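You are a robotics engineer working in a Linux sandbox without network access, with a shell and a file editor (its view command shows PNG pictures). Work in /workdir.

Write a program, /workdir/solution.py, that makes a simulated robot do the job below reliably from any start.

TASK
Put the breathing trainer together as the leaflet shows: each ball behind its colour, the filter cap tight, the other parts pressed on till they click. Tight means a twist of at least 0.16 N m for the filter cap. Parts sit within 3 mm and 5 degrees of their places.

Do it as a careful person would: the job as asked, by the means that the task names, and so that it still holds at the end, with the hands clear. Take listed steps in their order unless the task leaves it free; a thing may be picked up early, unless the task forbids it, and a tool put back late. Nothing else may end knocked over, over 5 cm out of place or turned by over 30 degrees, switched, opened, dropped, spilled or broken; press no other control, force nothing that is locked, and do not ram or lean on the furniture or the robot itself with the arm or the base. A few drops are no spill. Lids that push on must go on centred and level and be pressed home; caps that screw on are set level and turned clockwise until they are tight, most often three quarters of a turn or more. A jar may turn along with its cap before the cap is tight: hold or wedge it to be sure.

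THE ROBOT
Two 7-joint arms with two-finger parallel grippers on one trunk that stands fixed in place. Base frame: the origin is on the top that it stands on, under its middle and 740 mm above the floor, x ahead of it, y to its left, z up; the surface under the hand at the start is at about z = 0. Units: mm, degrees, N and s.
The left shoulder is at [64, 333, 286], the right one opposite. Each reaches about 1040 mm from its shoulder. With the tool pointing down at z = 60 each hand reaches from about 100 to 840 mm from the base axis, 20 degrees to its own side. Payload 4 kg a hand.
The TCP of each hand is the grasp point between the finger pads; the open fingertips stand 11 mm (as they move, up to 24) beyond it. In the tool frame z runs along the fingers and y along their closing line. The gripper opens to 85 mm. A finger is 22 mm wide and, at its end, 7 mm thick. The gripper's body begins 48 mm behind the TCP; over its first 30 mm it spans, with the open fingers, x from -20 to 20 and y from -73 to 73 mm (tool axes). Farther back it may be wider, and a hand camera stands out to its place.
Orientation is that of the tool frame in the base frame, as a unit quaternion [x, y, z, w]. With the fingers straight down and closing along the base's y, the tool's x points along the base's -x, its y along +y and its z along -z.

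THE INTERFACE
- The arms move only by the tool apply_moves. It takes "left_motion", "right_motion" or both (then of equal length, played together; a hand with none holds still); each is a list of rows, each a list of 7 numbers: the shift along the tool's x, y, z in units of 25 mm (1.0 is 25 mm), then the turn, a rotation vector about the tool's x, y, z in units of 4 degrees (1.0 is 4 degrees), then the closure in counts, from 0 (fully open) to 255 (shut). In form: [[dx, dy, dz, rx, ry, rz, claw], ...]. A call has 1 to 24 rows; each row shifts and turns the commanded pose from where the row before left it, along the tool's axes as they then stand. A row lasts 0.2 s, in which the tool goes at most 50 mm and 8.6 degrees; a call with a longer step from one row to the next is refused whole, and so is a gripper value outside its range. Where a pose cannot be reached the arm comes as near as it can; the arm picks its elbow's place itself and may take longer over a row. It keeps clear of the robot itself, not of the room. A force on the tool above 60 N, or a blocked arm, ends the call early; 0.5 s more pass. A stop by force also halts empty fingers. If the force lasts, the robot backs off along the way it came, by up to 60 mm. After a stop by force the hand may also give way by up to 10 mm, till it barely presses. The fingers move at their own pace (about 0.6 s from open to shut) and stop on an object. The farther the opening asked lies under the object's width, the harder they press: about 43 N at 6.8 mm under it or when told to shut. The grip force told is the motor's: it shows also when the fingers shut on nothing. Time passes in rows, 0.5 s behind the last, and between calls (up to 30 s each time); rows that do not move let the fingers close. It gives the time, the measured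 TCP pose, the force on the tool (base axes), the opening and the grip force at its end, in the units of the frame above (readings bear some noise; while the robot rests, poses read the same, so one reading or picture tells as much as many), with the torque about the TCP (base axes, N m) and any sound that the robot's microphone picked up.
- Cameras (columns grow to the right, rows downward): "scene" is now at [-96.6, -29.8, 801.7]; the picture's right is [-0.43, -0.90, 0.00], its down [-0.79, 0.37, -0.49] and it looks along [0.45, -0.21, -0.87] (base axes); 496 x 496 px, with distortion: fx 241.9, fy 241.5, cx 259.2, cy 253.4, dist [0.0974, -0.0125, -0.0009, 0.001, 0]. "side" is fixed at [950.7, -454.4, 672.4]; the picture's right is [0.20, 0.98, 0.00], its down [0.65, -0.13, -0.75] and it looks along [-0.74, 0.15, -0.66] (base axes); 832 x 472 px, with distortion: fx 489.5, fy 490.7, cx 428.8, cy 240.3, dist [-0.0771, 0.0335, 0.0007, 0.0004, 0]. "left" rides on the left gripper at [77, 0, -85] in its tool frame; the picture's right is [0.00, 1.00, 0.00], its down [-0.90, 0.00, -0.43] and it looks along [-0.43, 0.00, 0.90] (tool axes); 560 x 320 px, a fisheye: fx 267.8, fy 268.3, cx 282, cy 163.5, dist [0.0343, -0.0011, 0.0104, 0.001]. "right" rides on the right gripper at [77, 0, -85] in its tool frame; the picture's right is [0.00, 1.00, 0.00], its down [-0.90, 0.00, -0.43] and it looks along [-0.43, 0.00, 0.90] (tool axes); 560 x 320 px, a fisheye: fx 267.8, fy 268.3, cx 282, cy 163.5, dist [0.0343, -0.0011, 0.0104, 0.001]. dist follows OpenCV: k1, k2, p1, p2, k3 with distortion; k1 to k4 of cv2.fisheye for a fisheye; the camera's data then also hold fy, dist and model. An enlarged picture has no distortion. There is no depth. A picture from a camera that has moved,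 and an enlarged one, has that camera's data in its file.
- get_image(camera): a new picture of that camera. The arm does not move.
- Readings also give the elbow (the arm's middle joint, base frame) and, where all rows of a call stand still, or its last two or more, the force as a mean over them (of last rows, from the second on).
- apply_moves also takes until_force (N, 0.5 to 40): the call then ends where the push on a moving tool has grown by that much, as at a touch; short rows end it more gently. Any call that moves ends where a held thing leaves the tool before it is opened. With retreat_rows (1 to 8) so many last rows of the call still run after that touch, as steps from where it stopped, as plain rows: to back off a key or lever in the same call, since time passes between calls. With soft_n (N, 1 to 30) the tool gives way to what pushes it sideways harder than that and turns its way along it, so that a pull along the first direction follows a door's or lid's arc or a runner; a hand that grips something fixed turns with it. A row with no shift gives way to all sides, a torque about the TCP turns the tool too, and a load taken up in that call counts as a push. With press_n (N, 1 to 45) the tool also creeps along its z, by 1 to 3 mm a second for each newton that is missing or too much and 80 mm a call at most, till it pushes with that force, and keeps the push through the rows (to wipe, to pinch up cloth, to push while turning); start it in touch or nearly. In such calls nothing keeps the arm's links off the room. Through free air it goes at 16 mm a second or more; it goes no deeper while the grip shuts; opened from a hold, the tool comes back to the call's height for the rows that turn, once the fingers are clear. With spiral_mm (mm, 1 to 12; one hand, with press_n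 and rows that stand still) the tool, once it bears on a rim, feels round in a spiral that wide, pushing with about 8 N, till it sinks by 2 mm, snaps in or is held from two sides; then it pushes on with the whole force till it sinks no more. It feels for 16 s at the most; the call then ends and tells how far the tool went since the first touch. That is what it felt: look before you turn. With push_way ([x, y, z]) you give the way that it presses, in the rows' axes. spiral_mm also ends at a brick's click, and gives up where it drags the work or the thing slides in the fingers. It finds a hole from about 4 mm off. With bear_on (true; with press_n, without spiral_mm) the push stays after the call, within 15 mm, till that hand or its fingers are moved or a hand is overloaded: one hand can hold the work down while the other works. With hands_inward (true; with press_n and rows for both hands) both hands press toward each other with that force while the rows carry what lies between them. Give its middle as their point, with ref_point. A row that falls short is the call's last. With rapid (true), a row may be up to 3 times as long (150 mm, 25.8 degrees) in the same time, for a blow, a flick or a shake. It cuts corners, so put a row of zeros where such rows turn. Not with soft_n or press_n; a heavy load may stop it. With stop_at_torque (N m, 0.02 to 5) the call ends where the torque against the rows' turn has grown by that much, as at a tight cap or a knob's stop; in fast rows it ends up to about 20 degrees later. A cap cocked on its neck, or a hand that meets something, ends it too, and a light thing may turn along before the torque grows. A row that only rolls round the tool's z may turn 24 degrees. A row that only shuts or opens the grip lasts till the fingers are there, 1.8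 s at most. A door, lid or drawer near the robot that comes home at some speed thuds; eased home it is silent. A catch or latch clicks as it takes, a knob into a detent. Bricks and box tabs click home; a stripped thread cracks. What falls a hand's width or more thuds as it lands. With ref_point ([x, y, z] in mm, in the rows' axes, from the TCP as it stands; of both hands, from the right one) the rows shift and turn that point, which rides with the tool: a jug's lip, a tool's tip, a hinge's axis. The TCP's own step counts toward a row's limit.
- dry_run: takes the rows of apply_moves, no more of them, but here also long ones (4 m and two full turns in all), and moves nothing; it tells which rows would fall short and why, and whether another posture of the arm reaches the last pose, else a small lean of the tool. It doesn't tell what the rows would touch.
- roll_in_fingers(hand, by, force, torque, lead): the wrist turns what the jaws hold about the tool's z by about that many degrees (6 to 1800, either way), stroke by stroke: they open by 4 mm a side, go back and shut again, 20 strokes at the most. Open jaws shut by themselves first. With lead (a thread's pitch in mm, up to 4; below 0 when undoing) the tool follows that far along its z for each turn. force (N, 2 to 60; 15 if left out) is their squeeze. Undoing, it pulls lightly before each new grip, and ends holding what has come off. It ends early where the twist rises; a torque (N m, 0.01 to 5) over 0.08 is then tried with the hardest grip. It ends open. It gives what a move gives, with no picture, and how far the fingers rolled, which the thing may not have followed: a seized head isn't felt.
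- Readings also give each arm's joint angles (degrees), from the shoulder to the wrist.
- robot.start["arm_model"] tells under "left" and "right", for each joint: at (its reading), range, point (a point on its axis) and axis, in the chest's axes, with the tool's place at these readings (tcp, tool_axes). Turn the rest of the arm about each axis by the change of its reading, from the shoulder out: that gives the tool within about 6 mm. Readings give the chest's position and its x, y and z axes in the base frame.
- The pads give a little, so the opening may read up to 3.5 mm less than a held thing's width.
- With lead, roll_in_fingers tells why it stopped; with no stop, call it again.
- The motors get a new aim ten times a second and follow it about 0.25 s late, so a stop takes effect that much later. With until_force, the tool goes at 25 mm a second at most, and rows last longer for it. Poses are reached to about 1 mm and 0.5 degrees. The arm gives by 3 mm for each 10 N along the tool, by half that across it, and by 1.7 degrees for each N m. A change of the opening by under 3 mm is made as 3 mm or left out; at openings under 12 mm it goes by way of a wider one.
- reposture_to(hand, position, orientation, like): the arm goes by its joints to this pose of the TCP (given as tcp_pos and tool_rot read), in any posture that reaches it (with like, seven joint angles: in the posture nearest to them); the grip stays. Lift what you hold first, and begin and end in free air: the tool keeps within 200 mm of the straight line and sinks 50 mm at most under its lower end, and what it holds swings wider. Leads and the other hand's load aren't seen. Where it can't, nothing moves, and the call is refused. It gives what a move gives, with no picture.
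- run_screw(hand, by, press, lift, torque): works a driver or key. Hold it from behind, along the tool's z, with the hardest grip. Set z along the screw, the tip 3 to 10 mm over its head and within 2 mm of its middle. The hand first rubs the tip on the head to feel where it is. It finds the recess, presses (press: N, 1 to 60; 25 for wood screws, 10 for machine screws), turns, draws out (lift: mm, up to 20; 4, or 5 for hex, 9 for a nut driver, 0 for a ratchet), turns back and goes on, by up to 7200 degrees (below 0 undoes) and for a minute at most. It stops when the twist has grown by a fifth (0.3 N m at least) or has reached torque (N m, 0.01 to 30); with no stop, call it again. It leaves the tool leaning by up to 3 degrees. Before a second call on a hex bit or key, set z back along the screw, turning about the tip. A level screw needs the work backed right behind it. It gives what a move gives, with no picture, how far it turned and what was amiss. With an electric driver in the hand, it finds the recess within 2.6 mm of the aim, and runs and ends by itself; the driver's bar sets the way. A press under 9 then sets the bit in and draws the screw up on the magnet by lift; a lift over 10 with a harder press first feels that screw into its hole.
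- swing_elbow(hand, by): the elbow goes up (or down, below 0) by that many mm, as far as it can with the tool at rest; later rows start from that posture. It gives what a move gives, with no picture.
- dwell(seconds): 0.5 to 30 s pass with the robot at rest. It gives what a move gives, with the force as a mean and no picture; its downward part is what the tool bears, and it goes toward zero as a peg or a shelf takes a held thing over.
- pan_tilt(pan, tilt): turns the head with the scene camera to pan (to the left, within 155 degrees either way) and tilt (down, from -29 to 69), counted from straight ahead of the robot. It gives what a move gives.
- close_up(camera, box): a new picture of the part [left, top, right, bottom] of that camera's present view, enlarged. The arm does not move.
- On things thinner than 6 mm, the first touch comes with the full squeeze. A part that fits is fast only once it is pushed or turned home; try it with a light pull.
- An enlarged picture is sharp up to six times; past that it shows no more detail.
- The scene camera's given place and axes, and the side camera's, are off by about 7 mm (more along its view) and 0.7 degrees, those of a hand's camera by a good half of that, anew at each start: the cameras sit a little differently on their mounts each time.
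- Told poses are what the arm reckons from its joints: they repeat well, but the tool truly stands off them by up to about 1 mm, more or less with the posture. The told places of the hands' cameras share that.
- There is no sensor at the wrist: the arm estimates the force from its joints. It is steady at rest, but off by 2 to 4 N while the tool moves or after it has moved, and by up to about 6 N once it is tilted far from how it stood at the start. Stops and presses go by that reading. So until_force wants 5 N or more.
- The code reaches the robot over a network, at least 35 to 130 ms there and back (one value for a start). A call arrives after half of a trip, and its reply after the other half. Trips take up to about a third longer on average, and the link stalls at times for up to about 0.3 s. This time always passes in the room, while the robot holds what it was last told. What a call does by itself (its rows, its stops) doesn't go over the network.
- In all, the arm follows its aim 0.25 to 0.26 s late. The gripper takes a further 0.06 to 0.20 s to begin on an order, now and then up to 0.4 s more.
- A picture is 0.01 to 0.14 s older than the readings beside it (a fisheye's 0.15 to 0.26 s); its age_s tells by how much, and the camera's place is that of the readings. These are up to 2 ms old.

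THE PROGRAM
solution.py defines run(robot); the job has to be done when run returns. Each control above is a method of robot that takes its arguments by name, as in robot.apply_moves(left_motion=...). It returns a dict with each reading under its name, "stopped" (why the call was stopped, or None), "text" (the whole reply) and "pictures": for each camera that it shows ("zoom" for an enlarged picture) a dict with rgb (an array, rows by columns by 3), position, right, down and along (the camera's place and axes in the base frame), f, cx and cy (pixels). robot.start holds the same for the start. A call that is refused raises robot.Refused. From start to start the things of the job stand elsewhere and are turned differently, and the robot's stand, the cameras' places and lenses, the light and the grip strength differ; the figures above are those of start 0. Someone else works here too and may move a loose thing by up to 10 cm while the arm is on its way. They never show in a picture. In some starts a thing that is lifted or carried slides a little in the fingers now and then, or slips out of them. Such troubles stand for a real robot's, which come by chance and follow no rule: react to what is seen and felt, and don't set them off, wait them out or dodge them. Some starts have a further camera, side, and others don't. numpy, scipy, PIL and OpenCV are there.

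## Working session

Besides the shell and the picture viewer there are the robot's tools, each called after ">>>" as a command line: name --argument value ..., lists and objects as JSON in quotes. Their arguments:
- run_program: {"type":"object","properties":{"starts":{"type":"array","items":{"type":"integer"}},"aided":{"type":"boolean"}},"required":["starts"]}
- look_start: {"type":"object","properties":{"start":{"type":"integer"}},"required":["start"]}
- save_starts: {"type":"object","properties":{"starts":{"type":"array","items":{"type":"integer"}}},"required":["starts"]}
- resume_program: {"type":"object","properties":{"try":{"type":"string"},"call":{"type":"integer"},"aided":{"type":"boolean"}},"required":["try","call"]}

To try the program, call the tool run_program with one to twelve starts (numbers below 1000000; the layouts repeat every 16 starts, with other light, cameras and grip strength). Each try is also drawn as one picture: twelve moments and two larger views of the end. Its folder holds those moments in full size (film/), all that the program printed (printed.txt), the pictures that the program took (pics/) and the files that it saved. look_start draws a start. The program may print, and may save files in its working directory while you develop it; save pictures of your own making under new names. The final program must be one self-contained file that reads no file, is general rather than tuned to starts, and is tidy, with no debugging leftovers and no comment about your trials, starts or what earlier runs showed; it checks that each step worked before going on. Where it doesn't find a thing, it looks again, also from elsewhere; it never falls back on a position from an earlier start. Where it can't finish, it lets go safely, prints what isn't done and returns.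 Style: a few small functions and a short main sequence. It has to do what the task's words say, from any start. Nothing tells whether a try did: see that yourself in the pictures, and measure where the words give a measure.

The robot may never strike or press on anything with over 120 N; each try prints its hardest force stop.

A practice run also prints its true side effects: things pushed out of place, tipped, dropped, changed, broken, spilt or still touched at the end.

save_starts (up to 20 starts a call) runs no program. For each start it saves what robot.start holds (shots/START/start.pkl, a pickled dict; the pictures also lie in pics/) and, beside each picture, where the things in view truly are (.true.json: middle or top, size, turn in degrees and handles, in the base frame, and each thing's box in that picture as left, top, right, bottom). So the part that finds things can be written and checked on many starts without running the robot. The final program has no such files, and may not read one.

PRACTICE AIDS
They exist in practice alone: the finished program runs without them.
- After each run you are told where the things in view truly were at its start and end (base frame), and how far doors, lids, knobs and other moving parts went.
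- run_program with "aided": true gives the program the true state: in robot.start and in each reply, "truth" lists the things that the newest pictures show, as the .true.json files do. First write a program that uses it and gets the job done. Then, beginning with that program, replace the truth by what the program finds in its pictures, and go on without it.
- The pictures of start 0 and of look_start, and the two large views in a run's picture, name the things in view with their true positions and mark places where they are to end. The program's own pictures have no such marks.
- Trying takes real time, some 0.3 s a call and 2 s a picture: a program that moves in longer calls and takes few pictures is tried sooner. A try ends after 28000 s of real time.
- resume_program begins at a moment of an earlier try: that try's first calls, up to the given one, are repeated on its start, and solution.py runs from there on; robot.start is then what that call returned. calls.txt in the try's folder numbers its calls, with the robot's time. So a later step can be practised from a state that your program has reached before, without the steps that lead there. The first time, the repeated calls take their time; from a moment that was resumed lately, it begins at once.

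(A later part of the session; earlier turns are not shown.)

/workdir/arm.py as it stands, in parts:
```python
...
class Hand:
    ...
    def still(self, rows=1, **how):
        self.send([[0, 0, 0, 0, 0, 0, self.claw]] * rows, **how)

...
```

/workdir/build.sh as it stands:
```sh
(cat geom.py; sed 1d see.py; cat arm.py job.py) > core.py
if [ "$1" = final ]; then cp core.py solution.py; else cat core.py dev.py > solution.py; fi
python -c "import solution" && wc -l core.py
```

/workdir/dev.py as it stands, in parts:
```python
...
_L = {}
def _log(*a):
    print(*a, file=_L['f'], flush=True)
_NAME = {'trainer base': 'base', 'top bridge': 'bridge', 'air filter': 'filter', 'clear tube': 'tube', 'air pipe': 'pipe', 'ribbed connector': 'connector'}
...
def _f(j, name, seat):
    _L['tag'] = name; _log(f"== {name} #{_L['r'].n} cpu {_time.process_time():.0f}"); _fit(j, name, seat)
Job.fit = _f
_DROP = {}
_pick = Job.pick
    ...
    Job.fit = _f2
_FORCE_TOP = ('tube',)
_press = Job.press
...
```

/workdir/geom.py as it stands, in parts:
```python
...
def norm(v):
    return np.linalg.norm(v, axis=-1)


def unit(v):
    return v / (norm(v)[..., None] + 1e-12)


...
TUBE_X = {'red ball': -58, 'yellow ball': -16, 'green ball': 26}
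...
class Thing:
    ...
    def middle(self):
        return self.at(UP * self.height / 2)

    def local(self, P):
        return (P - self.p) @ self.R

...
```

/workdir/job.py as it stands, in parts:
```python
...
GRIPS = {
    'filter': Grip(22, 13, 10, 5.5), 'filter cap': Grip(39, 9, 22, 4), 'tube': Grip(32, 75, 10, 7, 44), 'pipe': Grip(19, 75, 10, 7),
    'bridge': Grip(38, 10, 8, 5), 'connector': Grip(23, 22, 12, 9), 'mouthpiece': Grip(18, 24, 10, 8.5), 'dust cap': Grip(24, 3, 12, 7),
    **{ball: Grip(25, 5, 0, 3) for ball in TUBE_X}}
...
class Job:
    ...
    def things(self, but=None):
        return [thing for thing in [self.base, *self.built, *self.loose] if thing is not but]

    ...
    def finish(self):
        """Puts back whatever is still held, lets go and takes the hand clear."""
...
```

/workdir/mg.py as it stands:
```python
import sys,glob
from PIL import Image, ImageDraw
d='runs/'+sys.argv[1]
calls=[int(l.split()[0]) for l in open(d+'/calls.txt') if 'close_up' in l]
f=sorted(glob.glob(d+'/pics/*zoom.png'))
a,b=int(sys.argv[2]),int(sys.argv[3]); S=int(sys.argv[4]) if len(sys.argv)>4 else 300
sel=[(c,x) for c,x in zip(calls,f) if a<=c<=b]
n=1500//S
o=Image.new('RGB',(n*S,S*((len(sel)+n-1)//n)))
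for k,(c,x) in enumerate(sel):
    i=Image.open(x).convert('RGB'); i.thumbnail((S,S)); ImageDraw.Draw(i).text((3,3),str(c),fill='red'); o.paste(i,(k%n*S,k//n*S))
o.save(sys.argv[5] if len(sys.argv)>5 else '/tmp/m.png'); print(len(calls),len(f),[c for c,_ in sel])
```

View /tmp/m1.png

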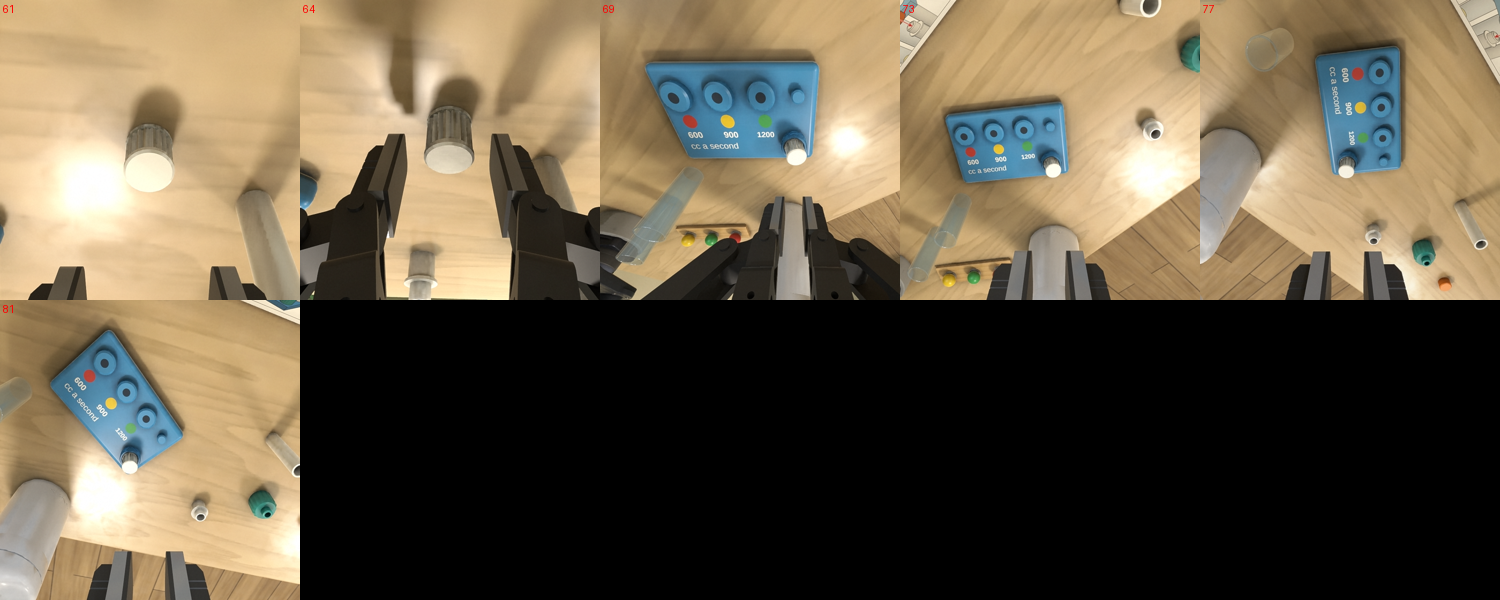

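View /tmp/m2.png

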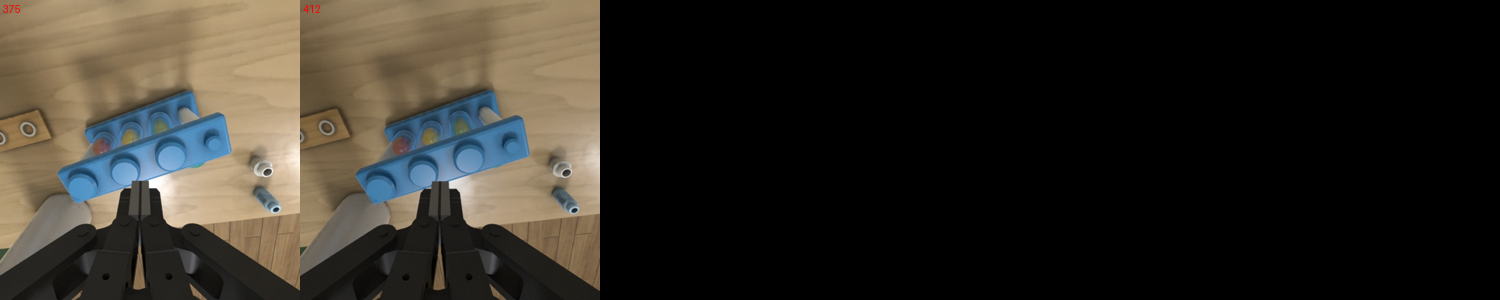

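View /tmp/m3.png

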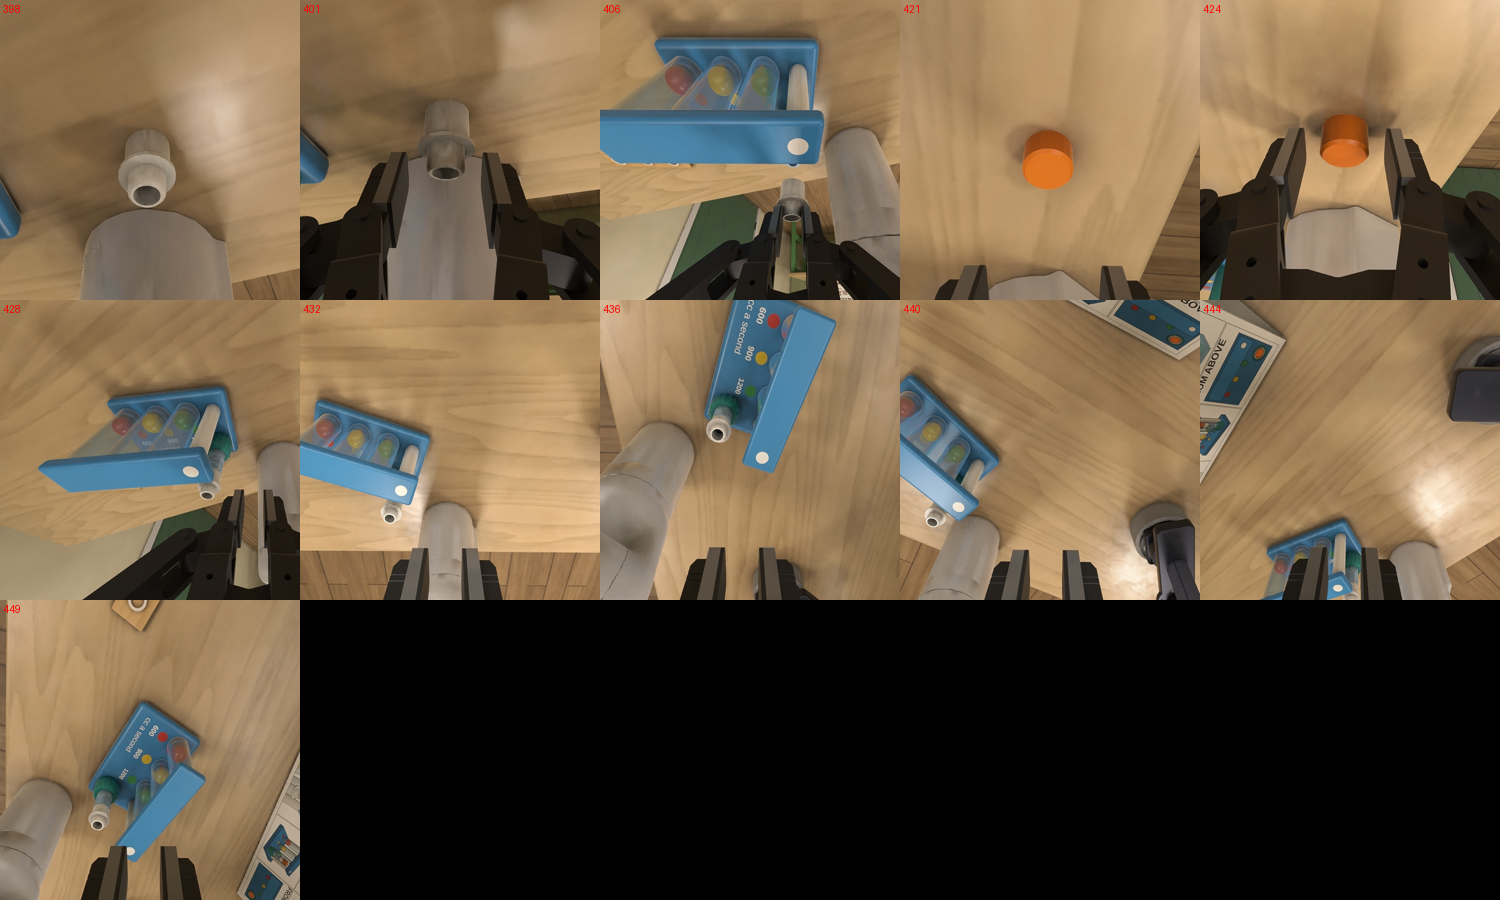

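```bash
cd /workdir && python mg.py 044_start245 300 370 300 /tmp/m2.png; sed -n 424,429p runs/044_start244/calls.txt; grep -a -l "left the tool" runs/*/log.txt | wc -l; ls -d runs/*/log.txt | wc -l; grep -a "left the tool" runs/0[2-4]*/log.txt | cut -c1-260
```

```text
68 68 [301, 306, 322, 325, 329, 333, 337, 342, 346, 349, 354, 357]
424 740.4 s close_up
425 741.9 s apply_moves
426 746.4 s apply_moves
427 747.2 s apply_moves
428 747.3 s close_up
429 749.7 s apply_moves
11
95
runs/030_start50/log.txt:      #288 t533.6 [ 454.6 -366.   198.3] w 30.0 0.0 F [ 0.8 -0.6  0.3] Tz 0.04 heard: thud stopped in row 9 (right hand): the held thing left the tool; the commanded pose is now the measured one
runs/030_start53/log.txt:      #370 t681.5 [ 362.6 -520.2  193.4] w 16.0 0.1 F [-1.9  0.4  0.7] Tz -0.07 heard: thud stopped in row 10 (right hand): the held thing left the tool; the commanded pose is now the measured one
runs/031_start48/log.txt:      #199 t407.9 [ 260.1 -310.7  171.4] w 28.4 17.7 F [1.1 0.1 0.4] Tz 0.07 stopped in row 1 (right hand): the held thing left the tool; the commanded pose is now the measured one
runs/031_start59/log.txt:      #221 t433.3 [ 366.  -361.   181.8] w 22.9 0.0 F [-1.2 -1.1 -0.4] Tz -0.08 stopped in row 1 (right hand): the held thing left the tool; the commanded pose is now the measured one
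runs/031_start62/log.txt:      #143 t333.5 [ 242.1 -157.2  262.8] w 24.5 0.4 F [ 0.8  0.2 -3. ] Tz 0.06 heard: thud stopped in row 12 (right hand): the held thing left the tool; the commanded pose is now the measured one
runs/035_start103/log.txt:      #313 t533.1 [ 536.2 -480.6  199. ] w 30.0 0.3 F [1.5 1.2 2.1] Tz -0.02 heard: thud stopped in row 5 (right hand): the held thing left the tool; the commanded pose is now the measured one
runs/035_start115/log.txt:      #188 t392.9 [ 247.2 -168.1  264.2] w 24.5 1.7 F [ 1.4 -0.5  2.2] Tz -0.09 heard: thud stopped in row 8 (right hand): the held thing left the tool; the commanded pose is now the measured one
runs/042_start132/log.txt:      #79 t190.3 [171.9 306.4 141.8] w 12.4 0.1 F [ 0.1 -0.1  0.4] Tz 0.07 heard: thud, thud stopped in row 3 (left hand): the held thing left the tool; the commanded pose is now the measured one
```

View /tmp/m2.png

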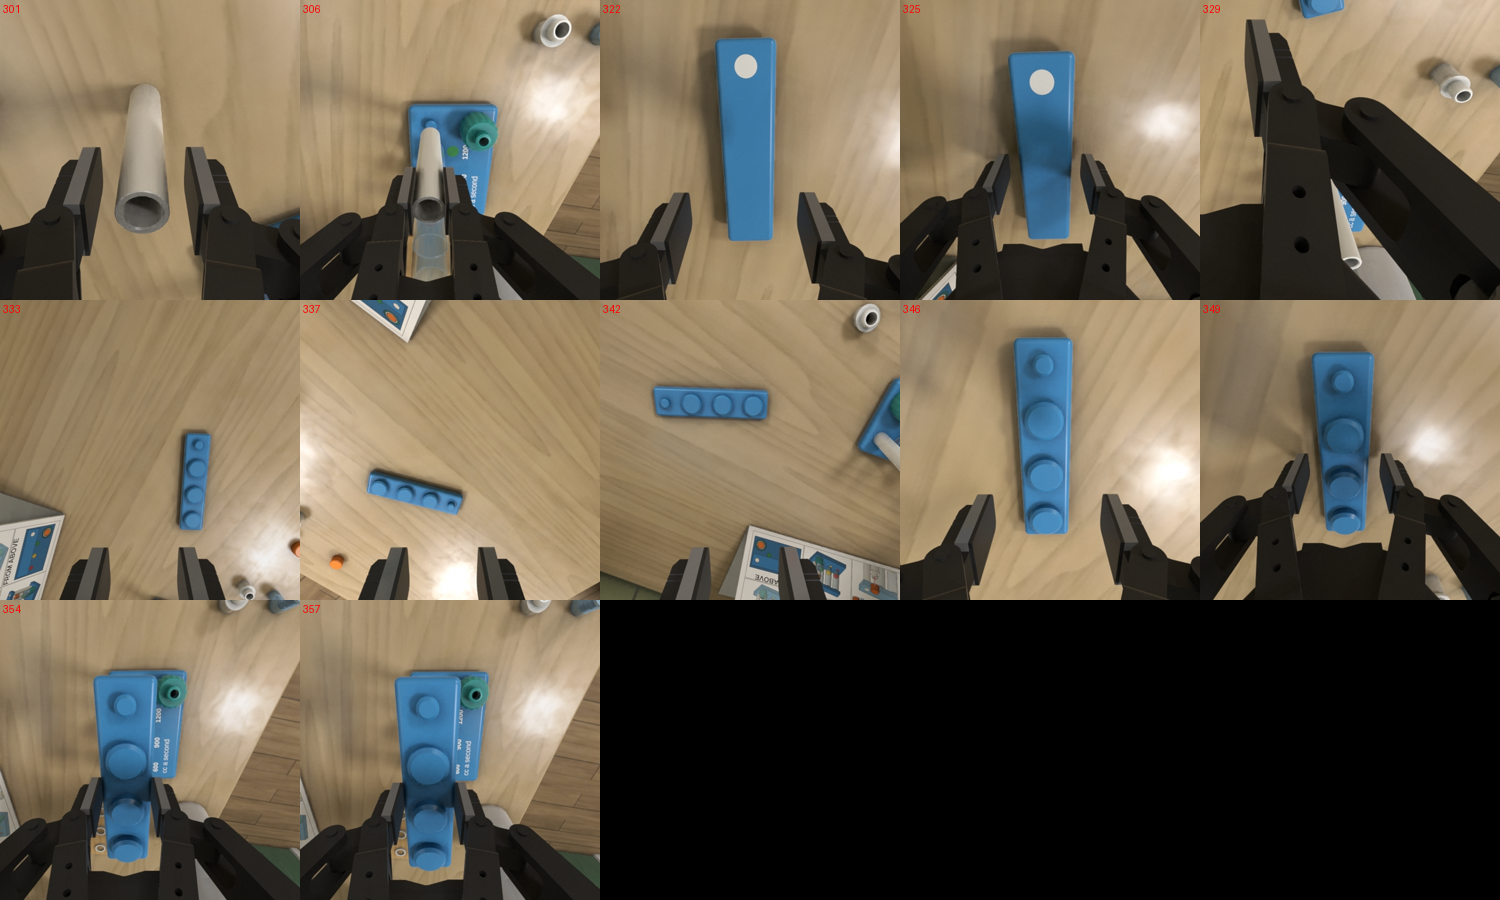

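```bash
cd /workdir && mkdir -p bak44 && cp geom.py see.py arm.py job.py dev.py bak44/ && python - <<'E'
s=open('dev.py').read()
a=s.index("_DROP = {}"); b=s.index("_FORCE_TOP")
new='''_DROP = list(GRIPS)
_rng = np.random.default_rng()
_pick = Job.pick
def _p(j, name, seat):
    out = _pick(j, name, seat)
    if _L.pop('todo', None): _L['arm'] = 1 + (_rng.random() < .22)
    return out
Job.pick = _p
_send = Hand.send
def _s(h, rows, **how):
    if _L.get('arm') and h.load and np.abs(np.array(rows)[:, :6]).sum() > 0:
        _L['arm'] -= 1
        if not _L['arm']:
            rows = np.array(rows, float); k = _rng.integers(min(4, len(rows)), len(rows) + 1); rows = rows[:k]; R = h.R
            w = _rng.normal(size=3) * [1, 1, 0]; rows[-2:, 3:6] = unit(w) * 2.1 * _rng.random() * (k > 3)
            rows[-2:, 6] = max(0, h.claw - 66)
            _send(h, rows.tolist()); h.still(2); h.stopped, h.dropped = 'dev', True
            _L['drop'] = _L['job'].base.local(h.p).round(); _L['rest'] = None; _log('  DEV DROP', _L['drop'])
            return
    _send(h, rows, **how)
Hand.send = _s
_look = Job.look
def _lk(j, *a):
    v = _look(j, *a)
    if _L.get('drop') is not None and _L.get('rest') is None:
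        for u in _L.get('truth') or []:
            if _NAME.get(u['name'], u['name']) == _L['tag'] and not any(t.name == _L['tag'] and norm(t.middle() - u['centre']) < 8 for t in _L['known']):
                _L['rest'] = f"{j.base.local(np.array(u['centre'])).round()} tilt {u['tilt']}"; _log('  RESTS', u['centre'], _L['rest'])
    return v
Job.look = _lk
if _DROP:
    def _f2(j, name, seat):
        need = {'connector': 'filter cap', 'mouthpiece': 'connector', 'dust cap': 'mouthpiece', 'bridge': 'tube', **{b: 'tube' for b in TUBE_X}}
        bad = _L.setdefault('bad', set())
        if need.get(name) in bad: bad.add(name); return
        _L.update(todo=name in _DROP, drop=None, known=[copy(t) for t in j.things()]); n, res = _L['r'].n, 'ok'
        try: _f(j, name, seat)
        except Stuck as e: _log('  STUCK', e); j.finish(); res = str(e); bad.add(name)
        _log('DROPSUM', name, f'#{n}-{_L["r"].n}', 'from', _L['drop'], 'rests', _L.get('rest'), '->', res)
    Job.fit = _f2
'''
s=s[:a]+new+s[b:]
s=s.replace("_FORCE_TOP = ('tube',)","_FORCE_TOP = ()")
open('dev.py','w').write(s)
E
sh build.sh
```

```text
1070 core.py
```

>>> run_program --starts '[140,141,142,143,144,145,146,148]' --aided true

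```text
start 140: the program ran to its end; ended at 1401 s after 554 calls; force stops 0; side effects: none; picture: runs/045_start140/film.png
truly, at the start (base frame, mm): trainer base middle [270.0, -310.0, 17.0], turned -27.0 degrees; red ball middle [84.0, -167.0, 22.0], turned 48.0 degrees; yellow ball middle [10.0, -100.0, 22.0], turned 48.0 degrees; green ball middle [47.0, -134.0, 22.0], turned 48.0 degrees; air filter middle [369.0, -406.0, 12.0], turned 27.0 degrees; clear tube middle [179.0, -160.0, 53.0], turned -29.0 degrees; clear tube middle [140.0, -90.0, 53.0], turned -42.0 degrees; clear tube middle [95.0, -5.0, 53.0], turned -43.0 degrees; air pipe middle [416.0, -390.0, 53.0], turned -37.0 degrees; top bridge middle [500.0, -461.0, 11.0], turned -23.0 degrees; filter cap middle [417.0, -522.0, 22.0], turned 34.0 degrees; ribbed connector middle [418.0, -602.0, 25.0], turned -42.0 degrees; mouthpiece middle [266.0, -480.0, 17.0], turned -27.0 degrees; dust cap middle [286.0, -577.0, 8.0], turned -76.0 degrees; leaflet middle [524.0, -199.0, 133.0], turned -40.0 degrees
truly, at the end (base frame, mm): trainer base middle [267.0, -313.0, 17.0], turned -25.0 degrees; red ball middle [84.0, -167.0, 22.0], turned 48.0 degrees; yellow ball middle [10.0, -100.0, 22.0], turned 48.0 degrees; green ball middle [47.0, -134.0, 22.0], turned 48.0 degrees; air filter middle [308.0, -363.0, 35.0], turned 78.0 degrees; clear tube middle [302.0, -301.0, 73.0], turned -169.0 degrees; clear tube middle [226.0, -265.0, 73.0], turned -28.0 degrees; clear tube middle [210.0, -329.0, 36.0], turned -49.0 degrees; air pipe middle [334.0, -316.0, 73.0], turned 143.0 degrees; top bridge middle [501.0, -461.0, 11.0], turned -24.0 degrees; filter cap middle [308.0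, -363.0, 42.0], turned -163.0 degrees; ribbed connector middle [453.0, -478.0, 22.0], turned -1.0 degrees; mouthpiece middle [266.0, -480.0, 17.0], turned -27.0 degrees; dust cap middle [286.0, -577.0, 8.0], turned -76.0 degrees; leaflet middle [526.0, -197.0, 133.0], turned -41.0 degrees; ball rest middle [47.0, -134.0, 6.0], turned -42.0 degrees
tilts [('air filter', 1), ('clear tube', 90), ('ribbed connector', 133)]
clicks 3

start 141: the program ran to its end; ended at 1253 s after 582 calls; force stops 0; side effects: none; picture: runs/045_start141/film.png
truly, at the start (base frame, mm): trainer base middle [230.0, -288.0, 17.0], turned -61.0 degrees; red ball middle [119.0, -167.0, 22.0], turned 50.0 degrees; yellow ball middle [43.0, -103.0, 22.0], turned 50.0 degrees; green ball middle [81.0, -135.0, 22.0], turned 50.0 degrees; air filter middle [343.0, -450.0, 12.0], turned 23.0 degrees; clear tube middle [263.0, -144.0, 53.0], turned -36.0 degrees; clear tube middle [193.0, -86.0, 53.0], turned -37.0 degrees; clear tube middle [223.0, -37.0, 53.0], turned -20.0 degrees; air pipe middle [397.0, -319.0, 53.0], turned -58.0 degrees; top bridge middle [547.0, -507.0, 11.0], turned -19.0 degrees; filter cap middle [391.0, -394.0, 22.0], turned 65.0 degrees; ribbed connector middle [458.0, -531.0, 25.0], turned -51.0 degrees; mouthpiece middle [313.0, -550.0, 17.0], turned -27.0 degrees; dust cap middle [419.0, -465.0, 8.0], turned -25.0 degrees; leaflet middle [499.0, -153.0, 133.0], turned -51.0 degrees
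truly, at the end (base frame, mm): 
tilts []
clicks 4

start 142: the program ran to its end; ended at 1665 s after 621 calls; force stops 0; side effects: trainer hose on the floor; picture: runs/045_start142/film.png
truly, at the start (base frame, mm): trainer base middle [299.0, -309.0, 17.0], turned -57.0 degrees; red ball middle [133.0, -214.0, 22.0], turned 44.0 degrees; yellow ball middle [64.0, -142.0, 22.0], turned 44.0 degrees; green ball middle [98.0, -178.0, 22.0], turned 44.0 degrees; air filter middle [294.0, -508.0, 12.0], turned 49.0 degrees; clear tube middle [186.0, -108.0, 53.0], turned -49.0 degrees; clear tube middle [231.0, -52.0, 53.0], turned -50.0 degrees; clear tube middle [72.0, -67.0, 53.0], turned -24.0 degrees; air pipe middle [425.0, -266.0, 53.0], turned -43.0 degrees; top bridge middle [553.0, -512.0, 11.0], turned -41.0 degrees; filter cap middle [400.0, -403.0, 22.0], turned 13.0 degrees; ribbed connector middle [435.0, -461.0, 25.0], turned -79.0 degrees; mouthpiece middle [245.0, -490.0, 17.0], turned -51.0 degrees; dust cap middle [389.0, -514.0, 8.0], turned -67.0 degrees; leaflet middle [495.0, -148.0, 133.0], turned -44.0 degrees
truly, at the end (base frame, mm): trainer base middle [293.0, -314.0, 17.0], turned -54.0 degrees; red ball middle [133.0, -214.0, 22.0], turned 44.0 degrees; yellow ball middle [64.0, -142.0, 22.0], turned 44.0 degrees; green ball middle [98.0, -178.0, 22.0], turned 44.0 degrees; air filter middle [305.0, -377.0, 35.0], turned 95.0 degrees; clear tube middle [329.0, -320.0, 73.0], turned -180.0 degrees; clear tube middle [280.0, -252.0, 73.0], turned -58.0 degrees; clear tube middle [270.0, -346.0, 36.0], turned 150.0 degrees; air pipe middle [453.0, -234.0, 47.0], turned -47.0 degrees; top bridge middle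 [552.0, -514.0, 11.0], turned -38.0 degrees; filter cap middle [305.0, -377.0, 42.0], turned 128.0 degrees; ribbed connector middle [52.0, -499.0, -728.0], turned -76.0 degrees; mouthpiece middle [245.0, -490.0, 17.0], turned -51.0 degrees; dust cap middle [389.0, -514.0, 8.0], turned -67.0 degrees; leaflet middle [495.0, -148.0, 133.0], turned -44.0 degrees; ball rest middle [98.0, -178.0, 6.0], turned -46.0 degrees
tilts [('air filter', 180), ('clear tube', 90), ('air pipe', 38), ('ribbed connector', 90)]
clicks 2

start 143: the program ran to its end; ended at 1756 s after 721 calls; force stops 0; side effects: none; picture: runs/045_start143/film.png
truly, at the start (base frame, mm): trainer base middle [309.0, -293.0, 17.0], turned -19.0 degrees; red ball middle [86.0, -182.0, 22.0], turned 46.0 degrees; yellow ball middle [15.0, -112.0, 22.0], turned 46.0 degrees; green ball middle [50.0, -147.0, 22.0], turned 46.0 degrees; air filter middle [370.0, -428.0, 12.0], turned 38.0 degrees; clear tube middle [227.0, -162.0, 53.0], turned -60.0 degrees; clear tube middle [143.0, -137.0, 53.0], turned -58.0 degrees; clear tube middle [185.0, -22.0, 53.0], turned -56.0 degrees; air pipe middle [424.0, -398.0, 53.0], turned -32.0 degrees; top bridge middle [531.0, -459.0, 11.0], turned -62.0 degrees; filter cap middle [265.0, -488.0, 22.0], turned 35.0 degrees; ribbed connector middle [377.0, -522.0, 25.0], turned -13.0 degrees; mouthpiece middle [324.0, -472.0, 17.0], turned -45.0 degrees; dust cap middle [495.0, -546.0, 8.0], turned -67.0 degrees; leaflet middle [533.0, -167.0, 133.0], turned -58.0 degrees; ball rest middle [50.0, -147.0, 6.0], turned -44.0 degrees
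truly, at the end (base frame, mm): trainer base middle [309.0, -293.0, 17.0], turned -19.0 degrees; red ball middle [86.0, -182.0, 22.0], turned 46.0 degrees; yellow ball middle [15.0, -112.0, 22.0], turned 46.0 degrees; green ball middle [50.0, -147.0, 22.0], turned 46.0 degrees; air filter middle [373.0, -419.0, 11.0], turned -150.0 degrees; clear tube middle [342.0, -277.0, 73.0], turned -54.0 degrees; clear tube middle [262.0, -250.0, 73.0], turned -107.0 degrees; clear tube middle [302.0, -263.0, 74.0], turned -32.0 degrees; air pipe middle [376.0, -289.0, 73.0], turned 21.0 degrees; top bridge middle [531.0, -459.0, 11.0], turned -62.0 degrees; filter cap middle [355.0, -337.0, 48.0], turned 73.0 degrees; ribbed connector middle [377.0, -522.0, 25.0], turned -13.0 degrees; mouthpiece middle [324.0, -472.0, 17.0], turned -45.0 degrees; dust cap middle [495.0, -546.0, 8.0], turned -67.0 degrees; leaflet middle [538.0, -161.0, 133.0], turned -56.0 degrees; ball rest middle [50.0, -147.0, 6.0], turned -44.0 degrees
tilts [('air filter', 90), ('clear tube', 180), ('air pipe', 180)]
clicks 3

start 144: the program ran to its end; ended at 1237 s after 474 calls; force stops 0; side effects: trainer tube3 on the floor; trainer filter on the floor; picture: runs/045_start144/film.png
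truly, at the start (base frame, mm): trainer base middle [254.0, -342.0, 17.0], turned -25.0 degrees; red ball middle [111.0, -237.0, 22.0], turned 55.0 degrees; yellow ball middle [30.0, -180.0, 22.0], turned 55.0 degrees; green ball middle [70.0, -208.0, 22.0], turned 55.0 degrees; air filter middle [329.0, -470.0, 12.0], turned 31.0 degrees; clear tube middle [317.0, -157.0, 53.0], turned -48.0 degrees; clear tube middle [126.0, -142.0, 53.0], turned -16.0 degrees; clear tube middle [13.0, -101.0, 53.0], turned -80.0 degrees; air pipe middle [472.0, -464.0, 53.0], turned -66.0 degrees; top bridge middle [555.0, -392.0, 11.0], turned -32.0 degrees; filter cap middle [413.0, -536.0, 22.0], turned 61.0 degrees; ribbed connector middle [580.0, -536.0, 25.0], turned -67.0 degrees; mouthpiece middle [381.0, -413.0, 17.0], turned -43.0 degrees; dust cap middle [419.0, -652.0, 8.0], turned -79.0 degrees; leaflet middle [561.0, -161.0, 133.0], turned -47.0 degrees
truly, at the end (base frame, mm): trainer base middle [254.0, -342.0, 17.0], turned -25.0 degrees; red ball middle [111.0, -237.0, 22.0], turned 55.0 degrees; yellow ball middle [30.0, -180.0, 22.0], turned 55.0 degrees; green ball middle [71.0, -208.0, 22.0], turned 55.0 degrees; air filter middle [312.0, -435.0, -728.0], turned -174.0 degrees; clear tube middle [289.0, -329.0, 73.0], turned 169.0 degrees; clear tube middle [213.0, -293.0, 73.0], turned -71.0 degrees; clear tube middle [-34.0, 67.0, -724.0], turned 158.0 degrees; air pipe middle [321.0, -344.0, 74.0], turned -105.0 degrees; top bridge middle [555.0, -392.0, 11.0], turned -32.0 degrees; filter cap middle [483.0, -392.0, 19.0], turned -127.0 degrees; ribbed connector middle [580.0, -536.0, 25.0], turned -67.0 degrees; mouthpiece middle [371.0, -403.0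, 17.0], turned -21.0 degrees; dust cap middle [419.0, -652.0, 8.0], turned -79.0 degrees; ball rest middle [71.0, -208.0, 6.0], turned -35.0 degrees; leaflet middle [564.0, -160.0, 133.0], turned -48.0 degrees
tilts [('air filter', 180), ('clear tube', 180), ('clear tube', 90), ('filter cap', 89)]
clicks 2

start 145: the program ran to its end; ended at 1542 s after 627 calls; force stops 0; side effects: none; picture: runs/045_start145/film.png
truly, at the start (base frame, mm): trainer base middle [285.0, -311.0, 17.0], turned -32.0 degrees; red ball middle [148.0, -245.0, 22.0], turned 64.0 degrees; yellow ball middle [58.0, -202.0, 22.0], turned 64.0 degrees; green ball middle [103.0, -223.0, 22.0], turned 64.0 degrees; air filter middle [350.0, -490.0, 12.0], turned 46.0 degrees; clear tube middle [164.0, -145.0, 53.0], turned -23.0 degrees; clear tube middle [210.0, -110.0, 53.0], turned -55.0 degrees; clear tube middle [232.0, -12.0, 53.0], turned -75.0 degrees; air pipe middle [401.0, -279.0, 53.0], turned -45.0 degrees; top bridge middle [553.0, -469.0, 11.0], turned -63.0 degrees; filter cap middle [413.0, -419.0, 22.0], turned 66.0 degrees; ribbed connector middle [448.0, -571.0, 25.0], turned -76.0 degrees; mouthpiece middle [185.0, -473.0, 17.0], turned -46.0 degrees; dust cap middle [311.0, -617.0, 8.0], turned -76.0 degrees; leaflet middle [550.0, -197.0, 133.0], turned -40.0 degrees
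truly, at the end (base frame, mm): trainer base middle [281.0, -317.0, 17.0], turned -32.0 degrees; red ball middle [148.0, -245.0, 22.0], turned 64.0 degrees; yellow ball middle [58.0, -202.0, 22.0], turned 64.0 degrees; green ball middle [103.0, -223.0, 22.0], turned 64.0 degrees; air filter middle [316.0, -371.0, 37.0], turned -78.0 degrees; clear tube middle [168.0, -209.0, 16.0], turned -124.0 degrees; clear tube middle [245.0, -264.0, 73.0], turned -90.0 degrees; clear tube middle [281.0, -286.0, 73.0], turned -17.0 degrees; air pipe middle [347.0, -327.0, 73.0], turned 19.0 degrees; top bridge middle [563.0, -465.0, 11.0], turned -76.0 degrees; filter cap middle [316.0, -370.0, 42.0], turned 34.0 degrees; ribbed connector middle [316.0, -370.0, 77.0], turned 23.0 degrees; mouthpiece middle [316.0, -371.0, 118.0], turned 7.0 degrees; dust cap middle [311.0, -617.0, 8.0], turned -76.0 degrees; ball rest middle [103.0, -223.0, 6.0], turned -26.0 degrees; leaflet middle [554.0, -194.0, 133.0], turned -40.0 degrees
tilts [('clear tube', 90), ('clear tube', 180), ('mouthpiece', 1)]
clicks 4

start 146: the program ran to its end; ended at 1851 s after 768 calls; force stops 0; side effects: none; picture: runs/045_start146/film.png
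truly, at the start (base frame, mm): trainer base middle [306.0, -320.0, 17.0], turned -39.0 degrees; red ball middle [171.0, -233.0, 22.0], turned 32.0 degrees; yellow ball middle [118.0, -148.0, 22.0], turned 32.0 degrees; green ball middle [145.0, -191.0, 22.0], turned 32.0 degrees; air filter middle [376.0, -437.0, 12.0], turned 75.0 degrees; clear tube middle [250.0, -143.0, 53.0], turned -41.0 degrees; clear tube middle [175.0, -91.0, 53.0], turned -50.0 degrees; clear tube middle [90.0, -43.0, 53.0], turned -49.0 degrees; air pipe middle [420.0, -396.0, 53.0], turned -71.0 degrees; top bridge middle [574.0, -479.0, 11.0], turned -40.0 degrees; filter cap middle [464.0, -506.0, 22.0], turned 12.0 degrees; ribbed connector middle [557.0, -556.0, 25.0], turned -30.0 degrees; mouthpiece middle [336.0, -553.0, 17.0], turned -49.0 degrees; dust cap middle [446.0, -614.0, 8.0], turned -42.0 degrees; leaflet middle [518.0, -114.0, 133.0], turned -31.0 degrees; ball rest middle [145.0, -191.0, 6.0], turned -58.0 degrees
truly, at the end (base frame, mm): trainer base middle [301.0, -323.0, 17.0], turned -35.0 degrees; red ball middle [171.0, -233.0, 22.0], turned 32.0 degrees; yellow ball middle [118.0, -148.0, 22.0], turned 32.0 degrees; green ball middle [145.0, -191.0, 22.0], turned 32.0 degrees; air filter middle [333.0, -378.0, 35.0], turned -156.0 degrees; clear tube middle [337.0, -317.0, 73.0], turned -129.0 degrees; clear tube middle [268.0, -269.0, 73.0], turned -77.0 degrees; clear tube middle [303.0, -293.0, 74.0], turned -49.0 degrees; air pipe middle [366.0, -338.0, 73.0], turned 130.0 degrees; top bridge middle [574.0, -479.0, 11.0], turned -40.0 degrees; filter cap middle [333.0, -379.0, 42.0], turned 166.0 degrees; ribbed connector middle [333.0, -379.0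, 77.0], turned -169.0 degrees; mouthpiece middle [333.0, -379.0, 110.0], turned -65.0 degrees; dust cap middle [333.0, -379.0, 123.0], turned 117.0 degrees; ball rest middle [145.0, -191.0, 6.0], turned -58.0 degrees; leaflet middle [518.0, -114.0, 133.0], turned -31.0 degrees
tilts [('air pipe', 180)]
clicks 6

start 148: the program ran to its end; ended at 231 s after 104 calls; force stops 0; side effects: none; picture: runs/045_start148/film.png
truly, at the start (base frame, mm): trainer base middle [230.0, 303.0, 17.0], turned -158.0 degrees; red ball middle [349.0, 496.0, 22.0], turned -65.0 degrees; yellow ball middle [439.0, 538.0, 22.0], turned -65.0 degrees; green ball middle [394.0, 517.0, 22.0], turned -65.0 degrees; air filter middle [125.0, 165.0, 12.0], turned -52.0 degrees; clear tube middle [362.0, 372.0, 53.0], turned -139.0 degrees; clear tube middle [312.0, 428.0, 53.0], turned -125.0 degrees; clear tube middle [550.0, 545.0, 53.0], turned -131.0 degrees; air pipe middle [169.0, 118.0, 53.0], turned -149.0 degrees; top bridge middle [234.0, 81.0, 11.0], turned -125.0 degrees; filter cap middle [46.0, 178.0, 22.0], turned -59.0 degrees; ribbed connector middle [95.0, 128.0, 25.0], turned -105.0 degrees; mouthpiece middle [92.0, 245.0, 17.0], turned -108.0 degrees; dust cap middle [-41.0, 221.0, 8.0], turned -171.0 degrees; leaflet middle [472.0, 63.0, 133.0], turned -128.0 degrees; ball rest middle [394.0, 517.0, 6.0], turned -155.0 degrees
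truly, at the end (base frame, mm): trainer base middle [230.0, 303.0, 17.0], turned -158.0 degrees; red ball middle [349.0, 496.0, 22.0], turned -65.0 degrees; yellow ball middle [439.0, 538.0, 22.0], turned -65.0 degrees; green ball middle [394.0, 517.0, 22.0], turned -65.0 degrees; air filter middle [125.0, 165.0, 12.0], turned -52.0 degrees; clear tube middle [362.0, 372.0, 53.0], turned -139.0 degrees; clear tube middle [312.0, 428.0, 53.0], turned -125.0 degrees; clear tube middle [550.0, 545.0, 53.0], turned -131.0 degrees; air pipe middle [169.0, 118.0, 53.0], turned -149.0 degrees; top bridge middle [234.0, 81.0, 11.0], turned -125.0 degrees; filter cap middle [46.0, 178.0, 22.0], turned -59.0 degrees; ribbed connector middle [95.0, 128.0, 25.0], turned -105.0 degrees; mouthpiece middle [92.0, 245.0, 17.0], turned -108.0 degrees; dust cap middle [-41.0, 221.0, 8.0], turned -171.0 degrees; ball rest middle [394.0, 517.0, 6.0], turned -155.0 degrees; leaflet middle [472.0, 63.0, 133.0], turned -128.0 degrees
Stopped: I cannot find the green ball. Not done: filter, filter cap, tube, tube, tube, red ball, yellow ball, green ball, pipe, bridge, connector, mouthpiece, dust cap
tilts []
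clicks 0
```

```bash
cd /workdir && for d in runs/045_*; do grep -a DROPSUM $d/log.txt | sed "s/DROPSUM//; s/$/ (${d#runs/045_start})/"; done | sort -s -k1,1 | tr -s ' ' | cut -c1-170
```

```text
 connector #455-548 from [ 223. -137. 212.] rests [238. -69. 22.] tilt 133 -> I cannot find the connector (140)
 connector #490-560 from [ 59. -24. 215.] rests [171. 107. 12.] tilt 90 -> ok (141)
 connector #524-615 from [112. 0. 211.] rests [ 10. -304. -728.] tilt 90 -> I cannot find the connector (142)
 connector #425-530 from [118. -37. 211.] rests [ 161. -186. 12.] tilt 90 -> ok (145)
 connector #550-659 from [153. -24. 212.] rests [145. -35. 12.] tilt 90 -> ok (146)
 dust cap #713-762 from [ 263. -134. 196.] rests [343. -66. 8.] tilt 0 -> ok (146)
 filter #44-76 from [111. -37. 202.] rests [ 42. -118. 12.] tilt 0 -> ok (140)
 filter cap #76-159 from [113. -41. 197.] rests [ 298. -101. 22.] tilt 0 -> ok (140)
 filter #45-94 from [117. 6. 205.] rests [ 94. -145. 11.] tilt 90 -> ok (141)
 filter cap #94-276 from [134. -14. 198.] rests [136. 59. 21.] tilt 90 -> ok (141)
 filter #44-94 from [ 60. -28. 102.] rests [ 79. 141. 11.] tilt 90 -> ok (142)
 filter cap #94-218 from [ 59. -26. 197.] rests [214. 134. 20.] tilt 129 -> ok (142)
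 filter #91-292 from [ 59. -29. 102.] rests [240. -18. 11.] tilt 90 -> I cannot get hold of the filter (143)
 filter cap #292-384 from [ 60. -28. 111.] rests [ 58. -28. 48.] tilt 0 -> I cannot find the filter cap (143)
 filter #49-144 from [ 77. -38. 202.] rests [ 93. -59. -728.] tilt 180 -> I cannot find the filter (144)
 filter cap #144-163 from [174. -68. 198.] rests [229. 53. 19.] tilt 89 -> the filter cap lies where I cannot take it (144)
 filter #48-113 from [137. -97. 203.] rests [ 111. -211. 11.] tilt 90 -> ok (145)
 filter cap #113-227 from [131. -21. 196.] rests [312. -55. 20.] tilt 90 -> ok (145)
 filter #49-114 from [110. -40. 203.] rests [104. -26. 11.] tilt 90 -> ok (146)
 filter cap #114-235 from [179. -32. 195.] rests [346. -46. 20.] tilt 90 -> ok (146)
 mouthpiece #560-577 from [272. -67. 215.] rests None -> the mouthpiece lies where I cannot take it (141)
 mouthpiece #530-621 from [ 62. -27. 183.] rests [ 59. -28. 118.] tilt 1 -> I cannot find the mouthpiece (145)
 mouthpiece #659-713 from [ 59. -27. 180.] rests [213. -27. 14.] tilt 83 -> ok (146)
 pipe #383-455 from [ 62. 27. 265.] rests [213. 22. 9.] tilt 90 -> ok (140)
 pipe #421-490 from [110. 98. 264.] rests [ 12. 103. 9.] tilt 90 -> ok (141)
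 pipe #440-524 from None rests [ 12. -37. 36.] tilt 90 -> I cannot find the pipe (142)
 pipe #646-715 from [ 84. 7. 264.] rests [168. 11. 11.] tilt 90 -> ok (143)
 pipe #374-468 from [ 61. 24. 160.] rests [63. 26. 74.] tilt 1 -> I cannot find the pipe (144)
 pipe #361-425 from [ 78. 65. 264.] rests [78. 74. 53.] tilt 0 -> ok (145)
 pipe #454-550 from [233. -51. 265.] rests [ 288. -111. 10.] tilt 90 -> ok (146)
 tube #159-197 from [-131. 88. 265.] rests [-44. 125. 16.] tilt 90 -> ok (140)
 tube #197-290 from [-16. 24. 160.] rests [-45. -39. 36.] tilt 90 -> I cannot find the tube (140)
 tube #290-383 from [ 39. 26. 264.] rests [-45. -39. 36.] tilt 90 -> ok (140)
 tube #276-315 from [-58. 30. 160.] rests [-62. 160. 15.] tilt 90 -> ok (141)
 tube #315-337 from [-14. 23. 160.] rests [ -18. -104. 16.] tilt 90 -> the tube lies where I cannot take it (141)
 tube #337-421 from [ 16. 44. 266.] rests [ -19. -105. 15.] tilt 90 -> ok (141)
 tube #218-257 from [-152. 36. 264.] rests [-103. 102. 16.] tilt 90 -> ok (142)
 tube #257-351 from [-16. 24. 157.] rests [ 12. -37. 36.] tilt 90 -> I cannot find the tube (142)
 tube #351-440 from [ 37. 38. 263.] rests [ 12. -37. 36.] tilt 90 -> ok (142)
 tube #384-428 from [-57. 27. 263.] rests [-125. 98. 16.] tilt 90 -> ok (143)
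 tube #428-522 from [-14. 28. 159.] rests [-17. 26. 74.] tilt 0 -> I cannot find the tube (143)
 tube #522-646 from [-61. 149. 266.] rests [-17. 26. 74.] tilt 0 -> ok (143)
 tube #163-196 from [-55. 29. 264.] rests [-64. 134. 16.] tilt 90 -> ok (144)
 tube #196-288 from [-321. 116. 265.] rests [-433. 231. -707.] tilt 104 -> I cannot find the tube (144)
 tube #288-374 from [ 31. 29. 160.] rests [-435. 247. -724.] tilt 90 -> ok (144)
 tube #227-285 from [-60. 29. 160.] rests [-153. 24. 16.] tilt 90 -> ok (145)
 tube #285-359 from [-36. 98. 265.] rests [ 43. 115. 16.] tilt 90 -> ok (145)
 tube #359-361 from None rests [ 43. 115. 16.] tilt 90 -> the tube lies where I cannot take it (145)
 tube #235-273 from [-60. 29. 160.] rests [-74. 135. 16.] tilt 90 -> ok (146)
 tube #273-364 from [-15. 25. 159.] rests [-16. 26. 74.] tilt 0 -> I cannot find the tube (146)
 tube #364-454 from [215. -38. 266.] rests [-16. 26. 74.] tilt 0 -> ok (146)
```

```bash
cd /workdir && grep -a "green ball\|mount" runs/045_start148/log.txt | cut -c1-150 | head -20; echo; grep -a -n "==" runs/045_start143/log.txt | head -1; head -60 runs/045_start143/log.txt | grep -a cand | cut -c1-130 | tail -32; python mg.py 045_start148 28 62 300 /tmp/m2.png
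```

```text
  mount [-0.97, 0.0, 3.36, -0.01, 0.01, -0.0] misfit 0.1
  mount [-4.01, 5.18, 3.15, -0.09, 0.05, -0.0] misfit 0.5
  mount [-0.37, 0.55, 3.76, -0.39, 0.23, -0.01] misfit 0.3
  mount [-0.46, 0.72, 3.78, -0.39, 0.26, -0.0] misfit 0.3
  mount [-0.57, 0.79, 3.67, -0.37, 0.29, -0.01] misfit 0.4

74:== filter #91 cpu 84
    #1 cand base 0.90 [ 306.2 -290.9    0. ] -18 err[-2.8  2.1 -0. ] tilt0
    #1 cand leaflet 0.63 [ 465.9 -210.8    0. ] -58 err[ -67.1  -43.8 -133. ] tilt0
    #6 cand base 0.94 [ 308.1 -285.3    0. ] -18 err[-0.9  7.7  0. ] tilt0
    #10 cand base 0.93 [ 309.5 -289.7    0. ] -19 err[0.5 3.3 0. ] tilt0
    #14 cand base 0.91 [ 314.4 -306.6    0. ] -19 err[  5.4 -13.6  -0. ] tilt0
    #18 cand base 0.88 [ 323.5 -284.1    0. ] -19 err[14.5  8.9 -0. ] tilt0
    #22 cand base 0.89 [ 323.1 -289.3    0. ] -19 err[14.1  3.7  0. ] tilt0
    #27 cand base 0.85 [ 307.3 -283.8    0. ] -19 err[-1.7  9.2 -0. ] tilt0
    #31 cand base 0.93 [ 309.4 -289.4    0. ] -19 err[ 0.4  3.6 -0. ] tilt0
    #35 cand base 0.91 [ 314.  -305.4    0. ] -19 err[  5.  -12.4   0. ] tilt0
    #39 cand base 0.88 [ 323.5 -283.5    0. ] -19 err[14.5  9.5 -0. ] tilt0
    #43 cand base 0.90 [ 322.7 -289.7    0. ] -19 err[13.7  3.3  0. ] tilt0
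    #48 cand base 0.34 [ 309.6 -287.     0. ] -19 err[ 0.6  6.  -0. ] tilt0
    #52 cand base 0.93 [ 309.2 -289.5    0. ] -19 err[0.2 3.5 0. ] tilt0
    #56 cand base 0.91 [ 312.2 -305.4    0. ] -19 err[  3.2 -12.4   0. ] tilt0
    #60 cand base 0.88 [ 309.8 -292.6    0. ] -19 err[ 0.8  0.4 -0. ] tilt0
    #64 cand base 0.89 [ 310.5 -292.4    0. ] -19 err[1.5 0.6 0. ] tilt0
    #68 cand red ball 0.91 [  86.3 -180.6    9.4] 0 err[ 0.3  1.4 -0.2] tilt0
    #68 cand yellow ball 0.87 [  14.9 -110.6    9.4] 0 err[-0.1  1.4 -0.2] tilt0
    #68 cand green ball 0.86 [  50.7 -145.5    9.4] 0 err[ 0.7  1.5 -0.2] tilt0
    #68 cand tube 0.86 [ 143.4 -136.5    0. ] 0 err[ 0.4  0.5 -0.5] tilt0
    #68 cand tube 0.32 [ -12.9 -213.     0. ] 0 err[-155.9  -76.    -0.5] tilt0
    #68 cand tube 0.32 [ -12.9 -213.     0. ] 0 err[-155.9  -76.    -0.5] tilt0
    #72 cand mouthpiece 0.39 [376.7 -77.8   0. ] 0 err[ 52.7 394.2   0.2] tilt0
    #72 cand tube 0.72 [185.7 -21.4   0. ] 0 err[ 0.7  0.6 -0.5] tilt0
    #77 cand filter cap 0.75 [ 265.8 -487.3    0. ] 0 err[0.8 0.7 0. ] tilt0
    #77 cand connector 0.40 [ 377.4 -520.8    0. ] 0 err[0.4 1.2 0. ] tilt0
23 23 [31, 36, 40, 45, 50, 56, 62]
```

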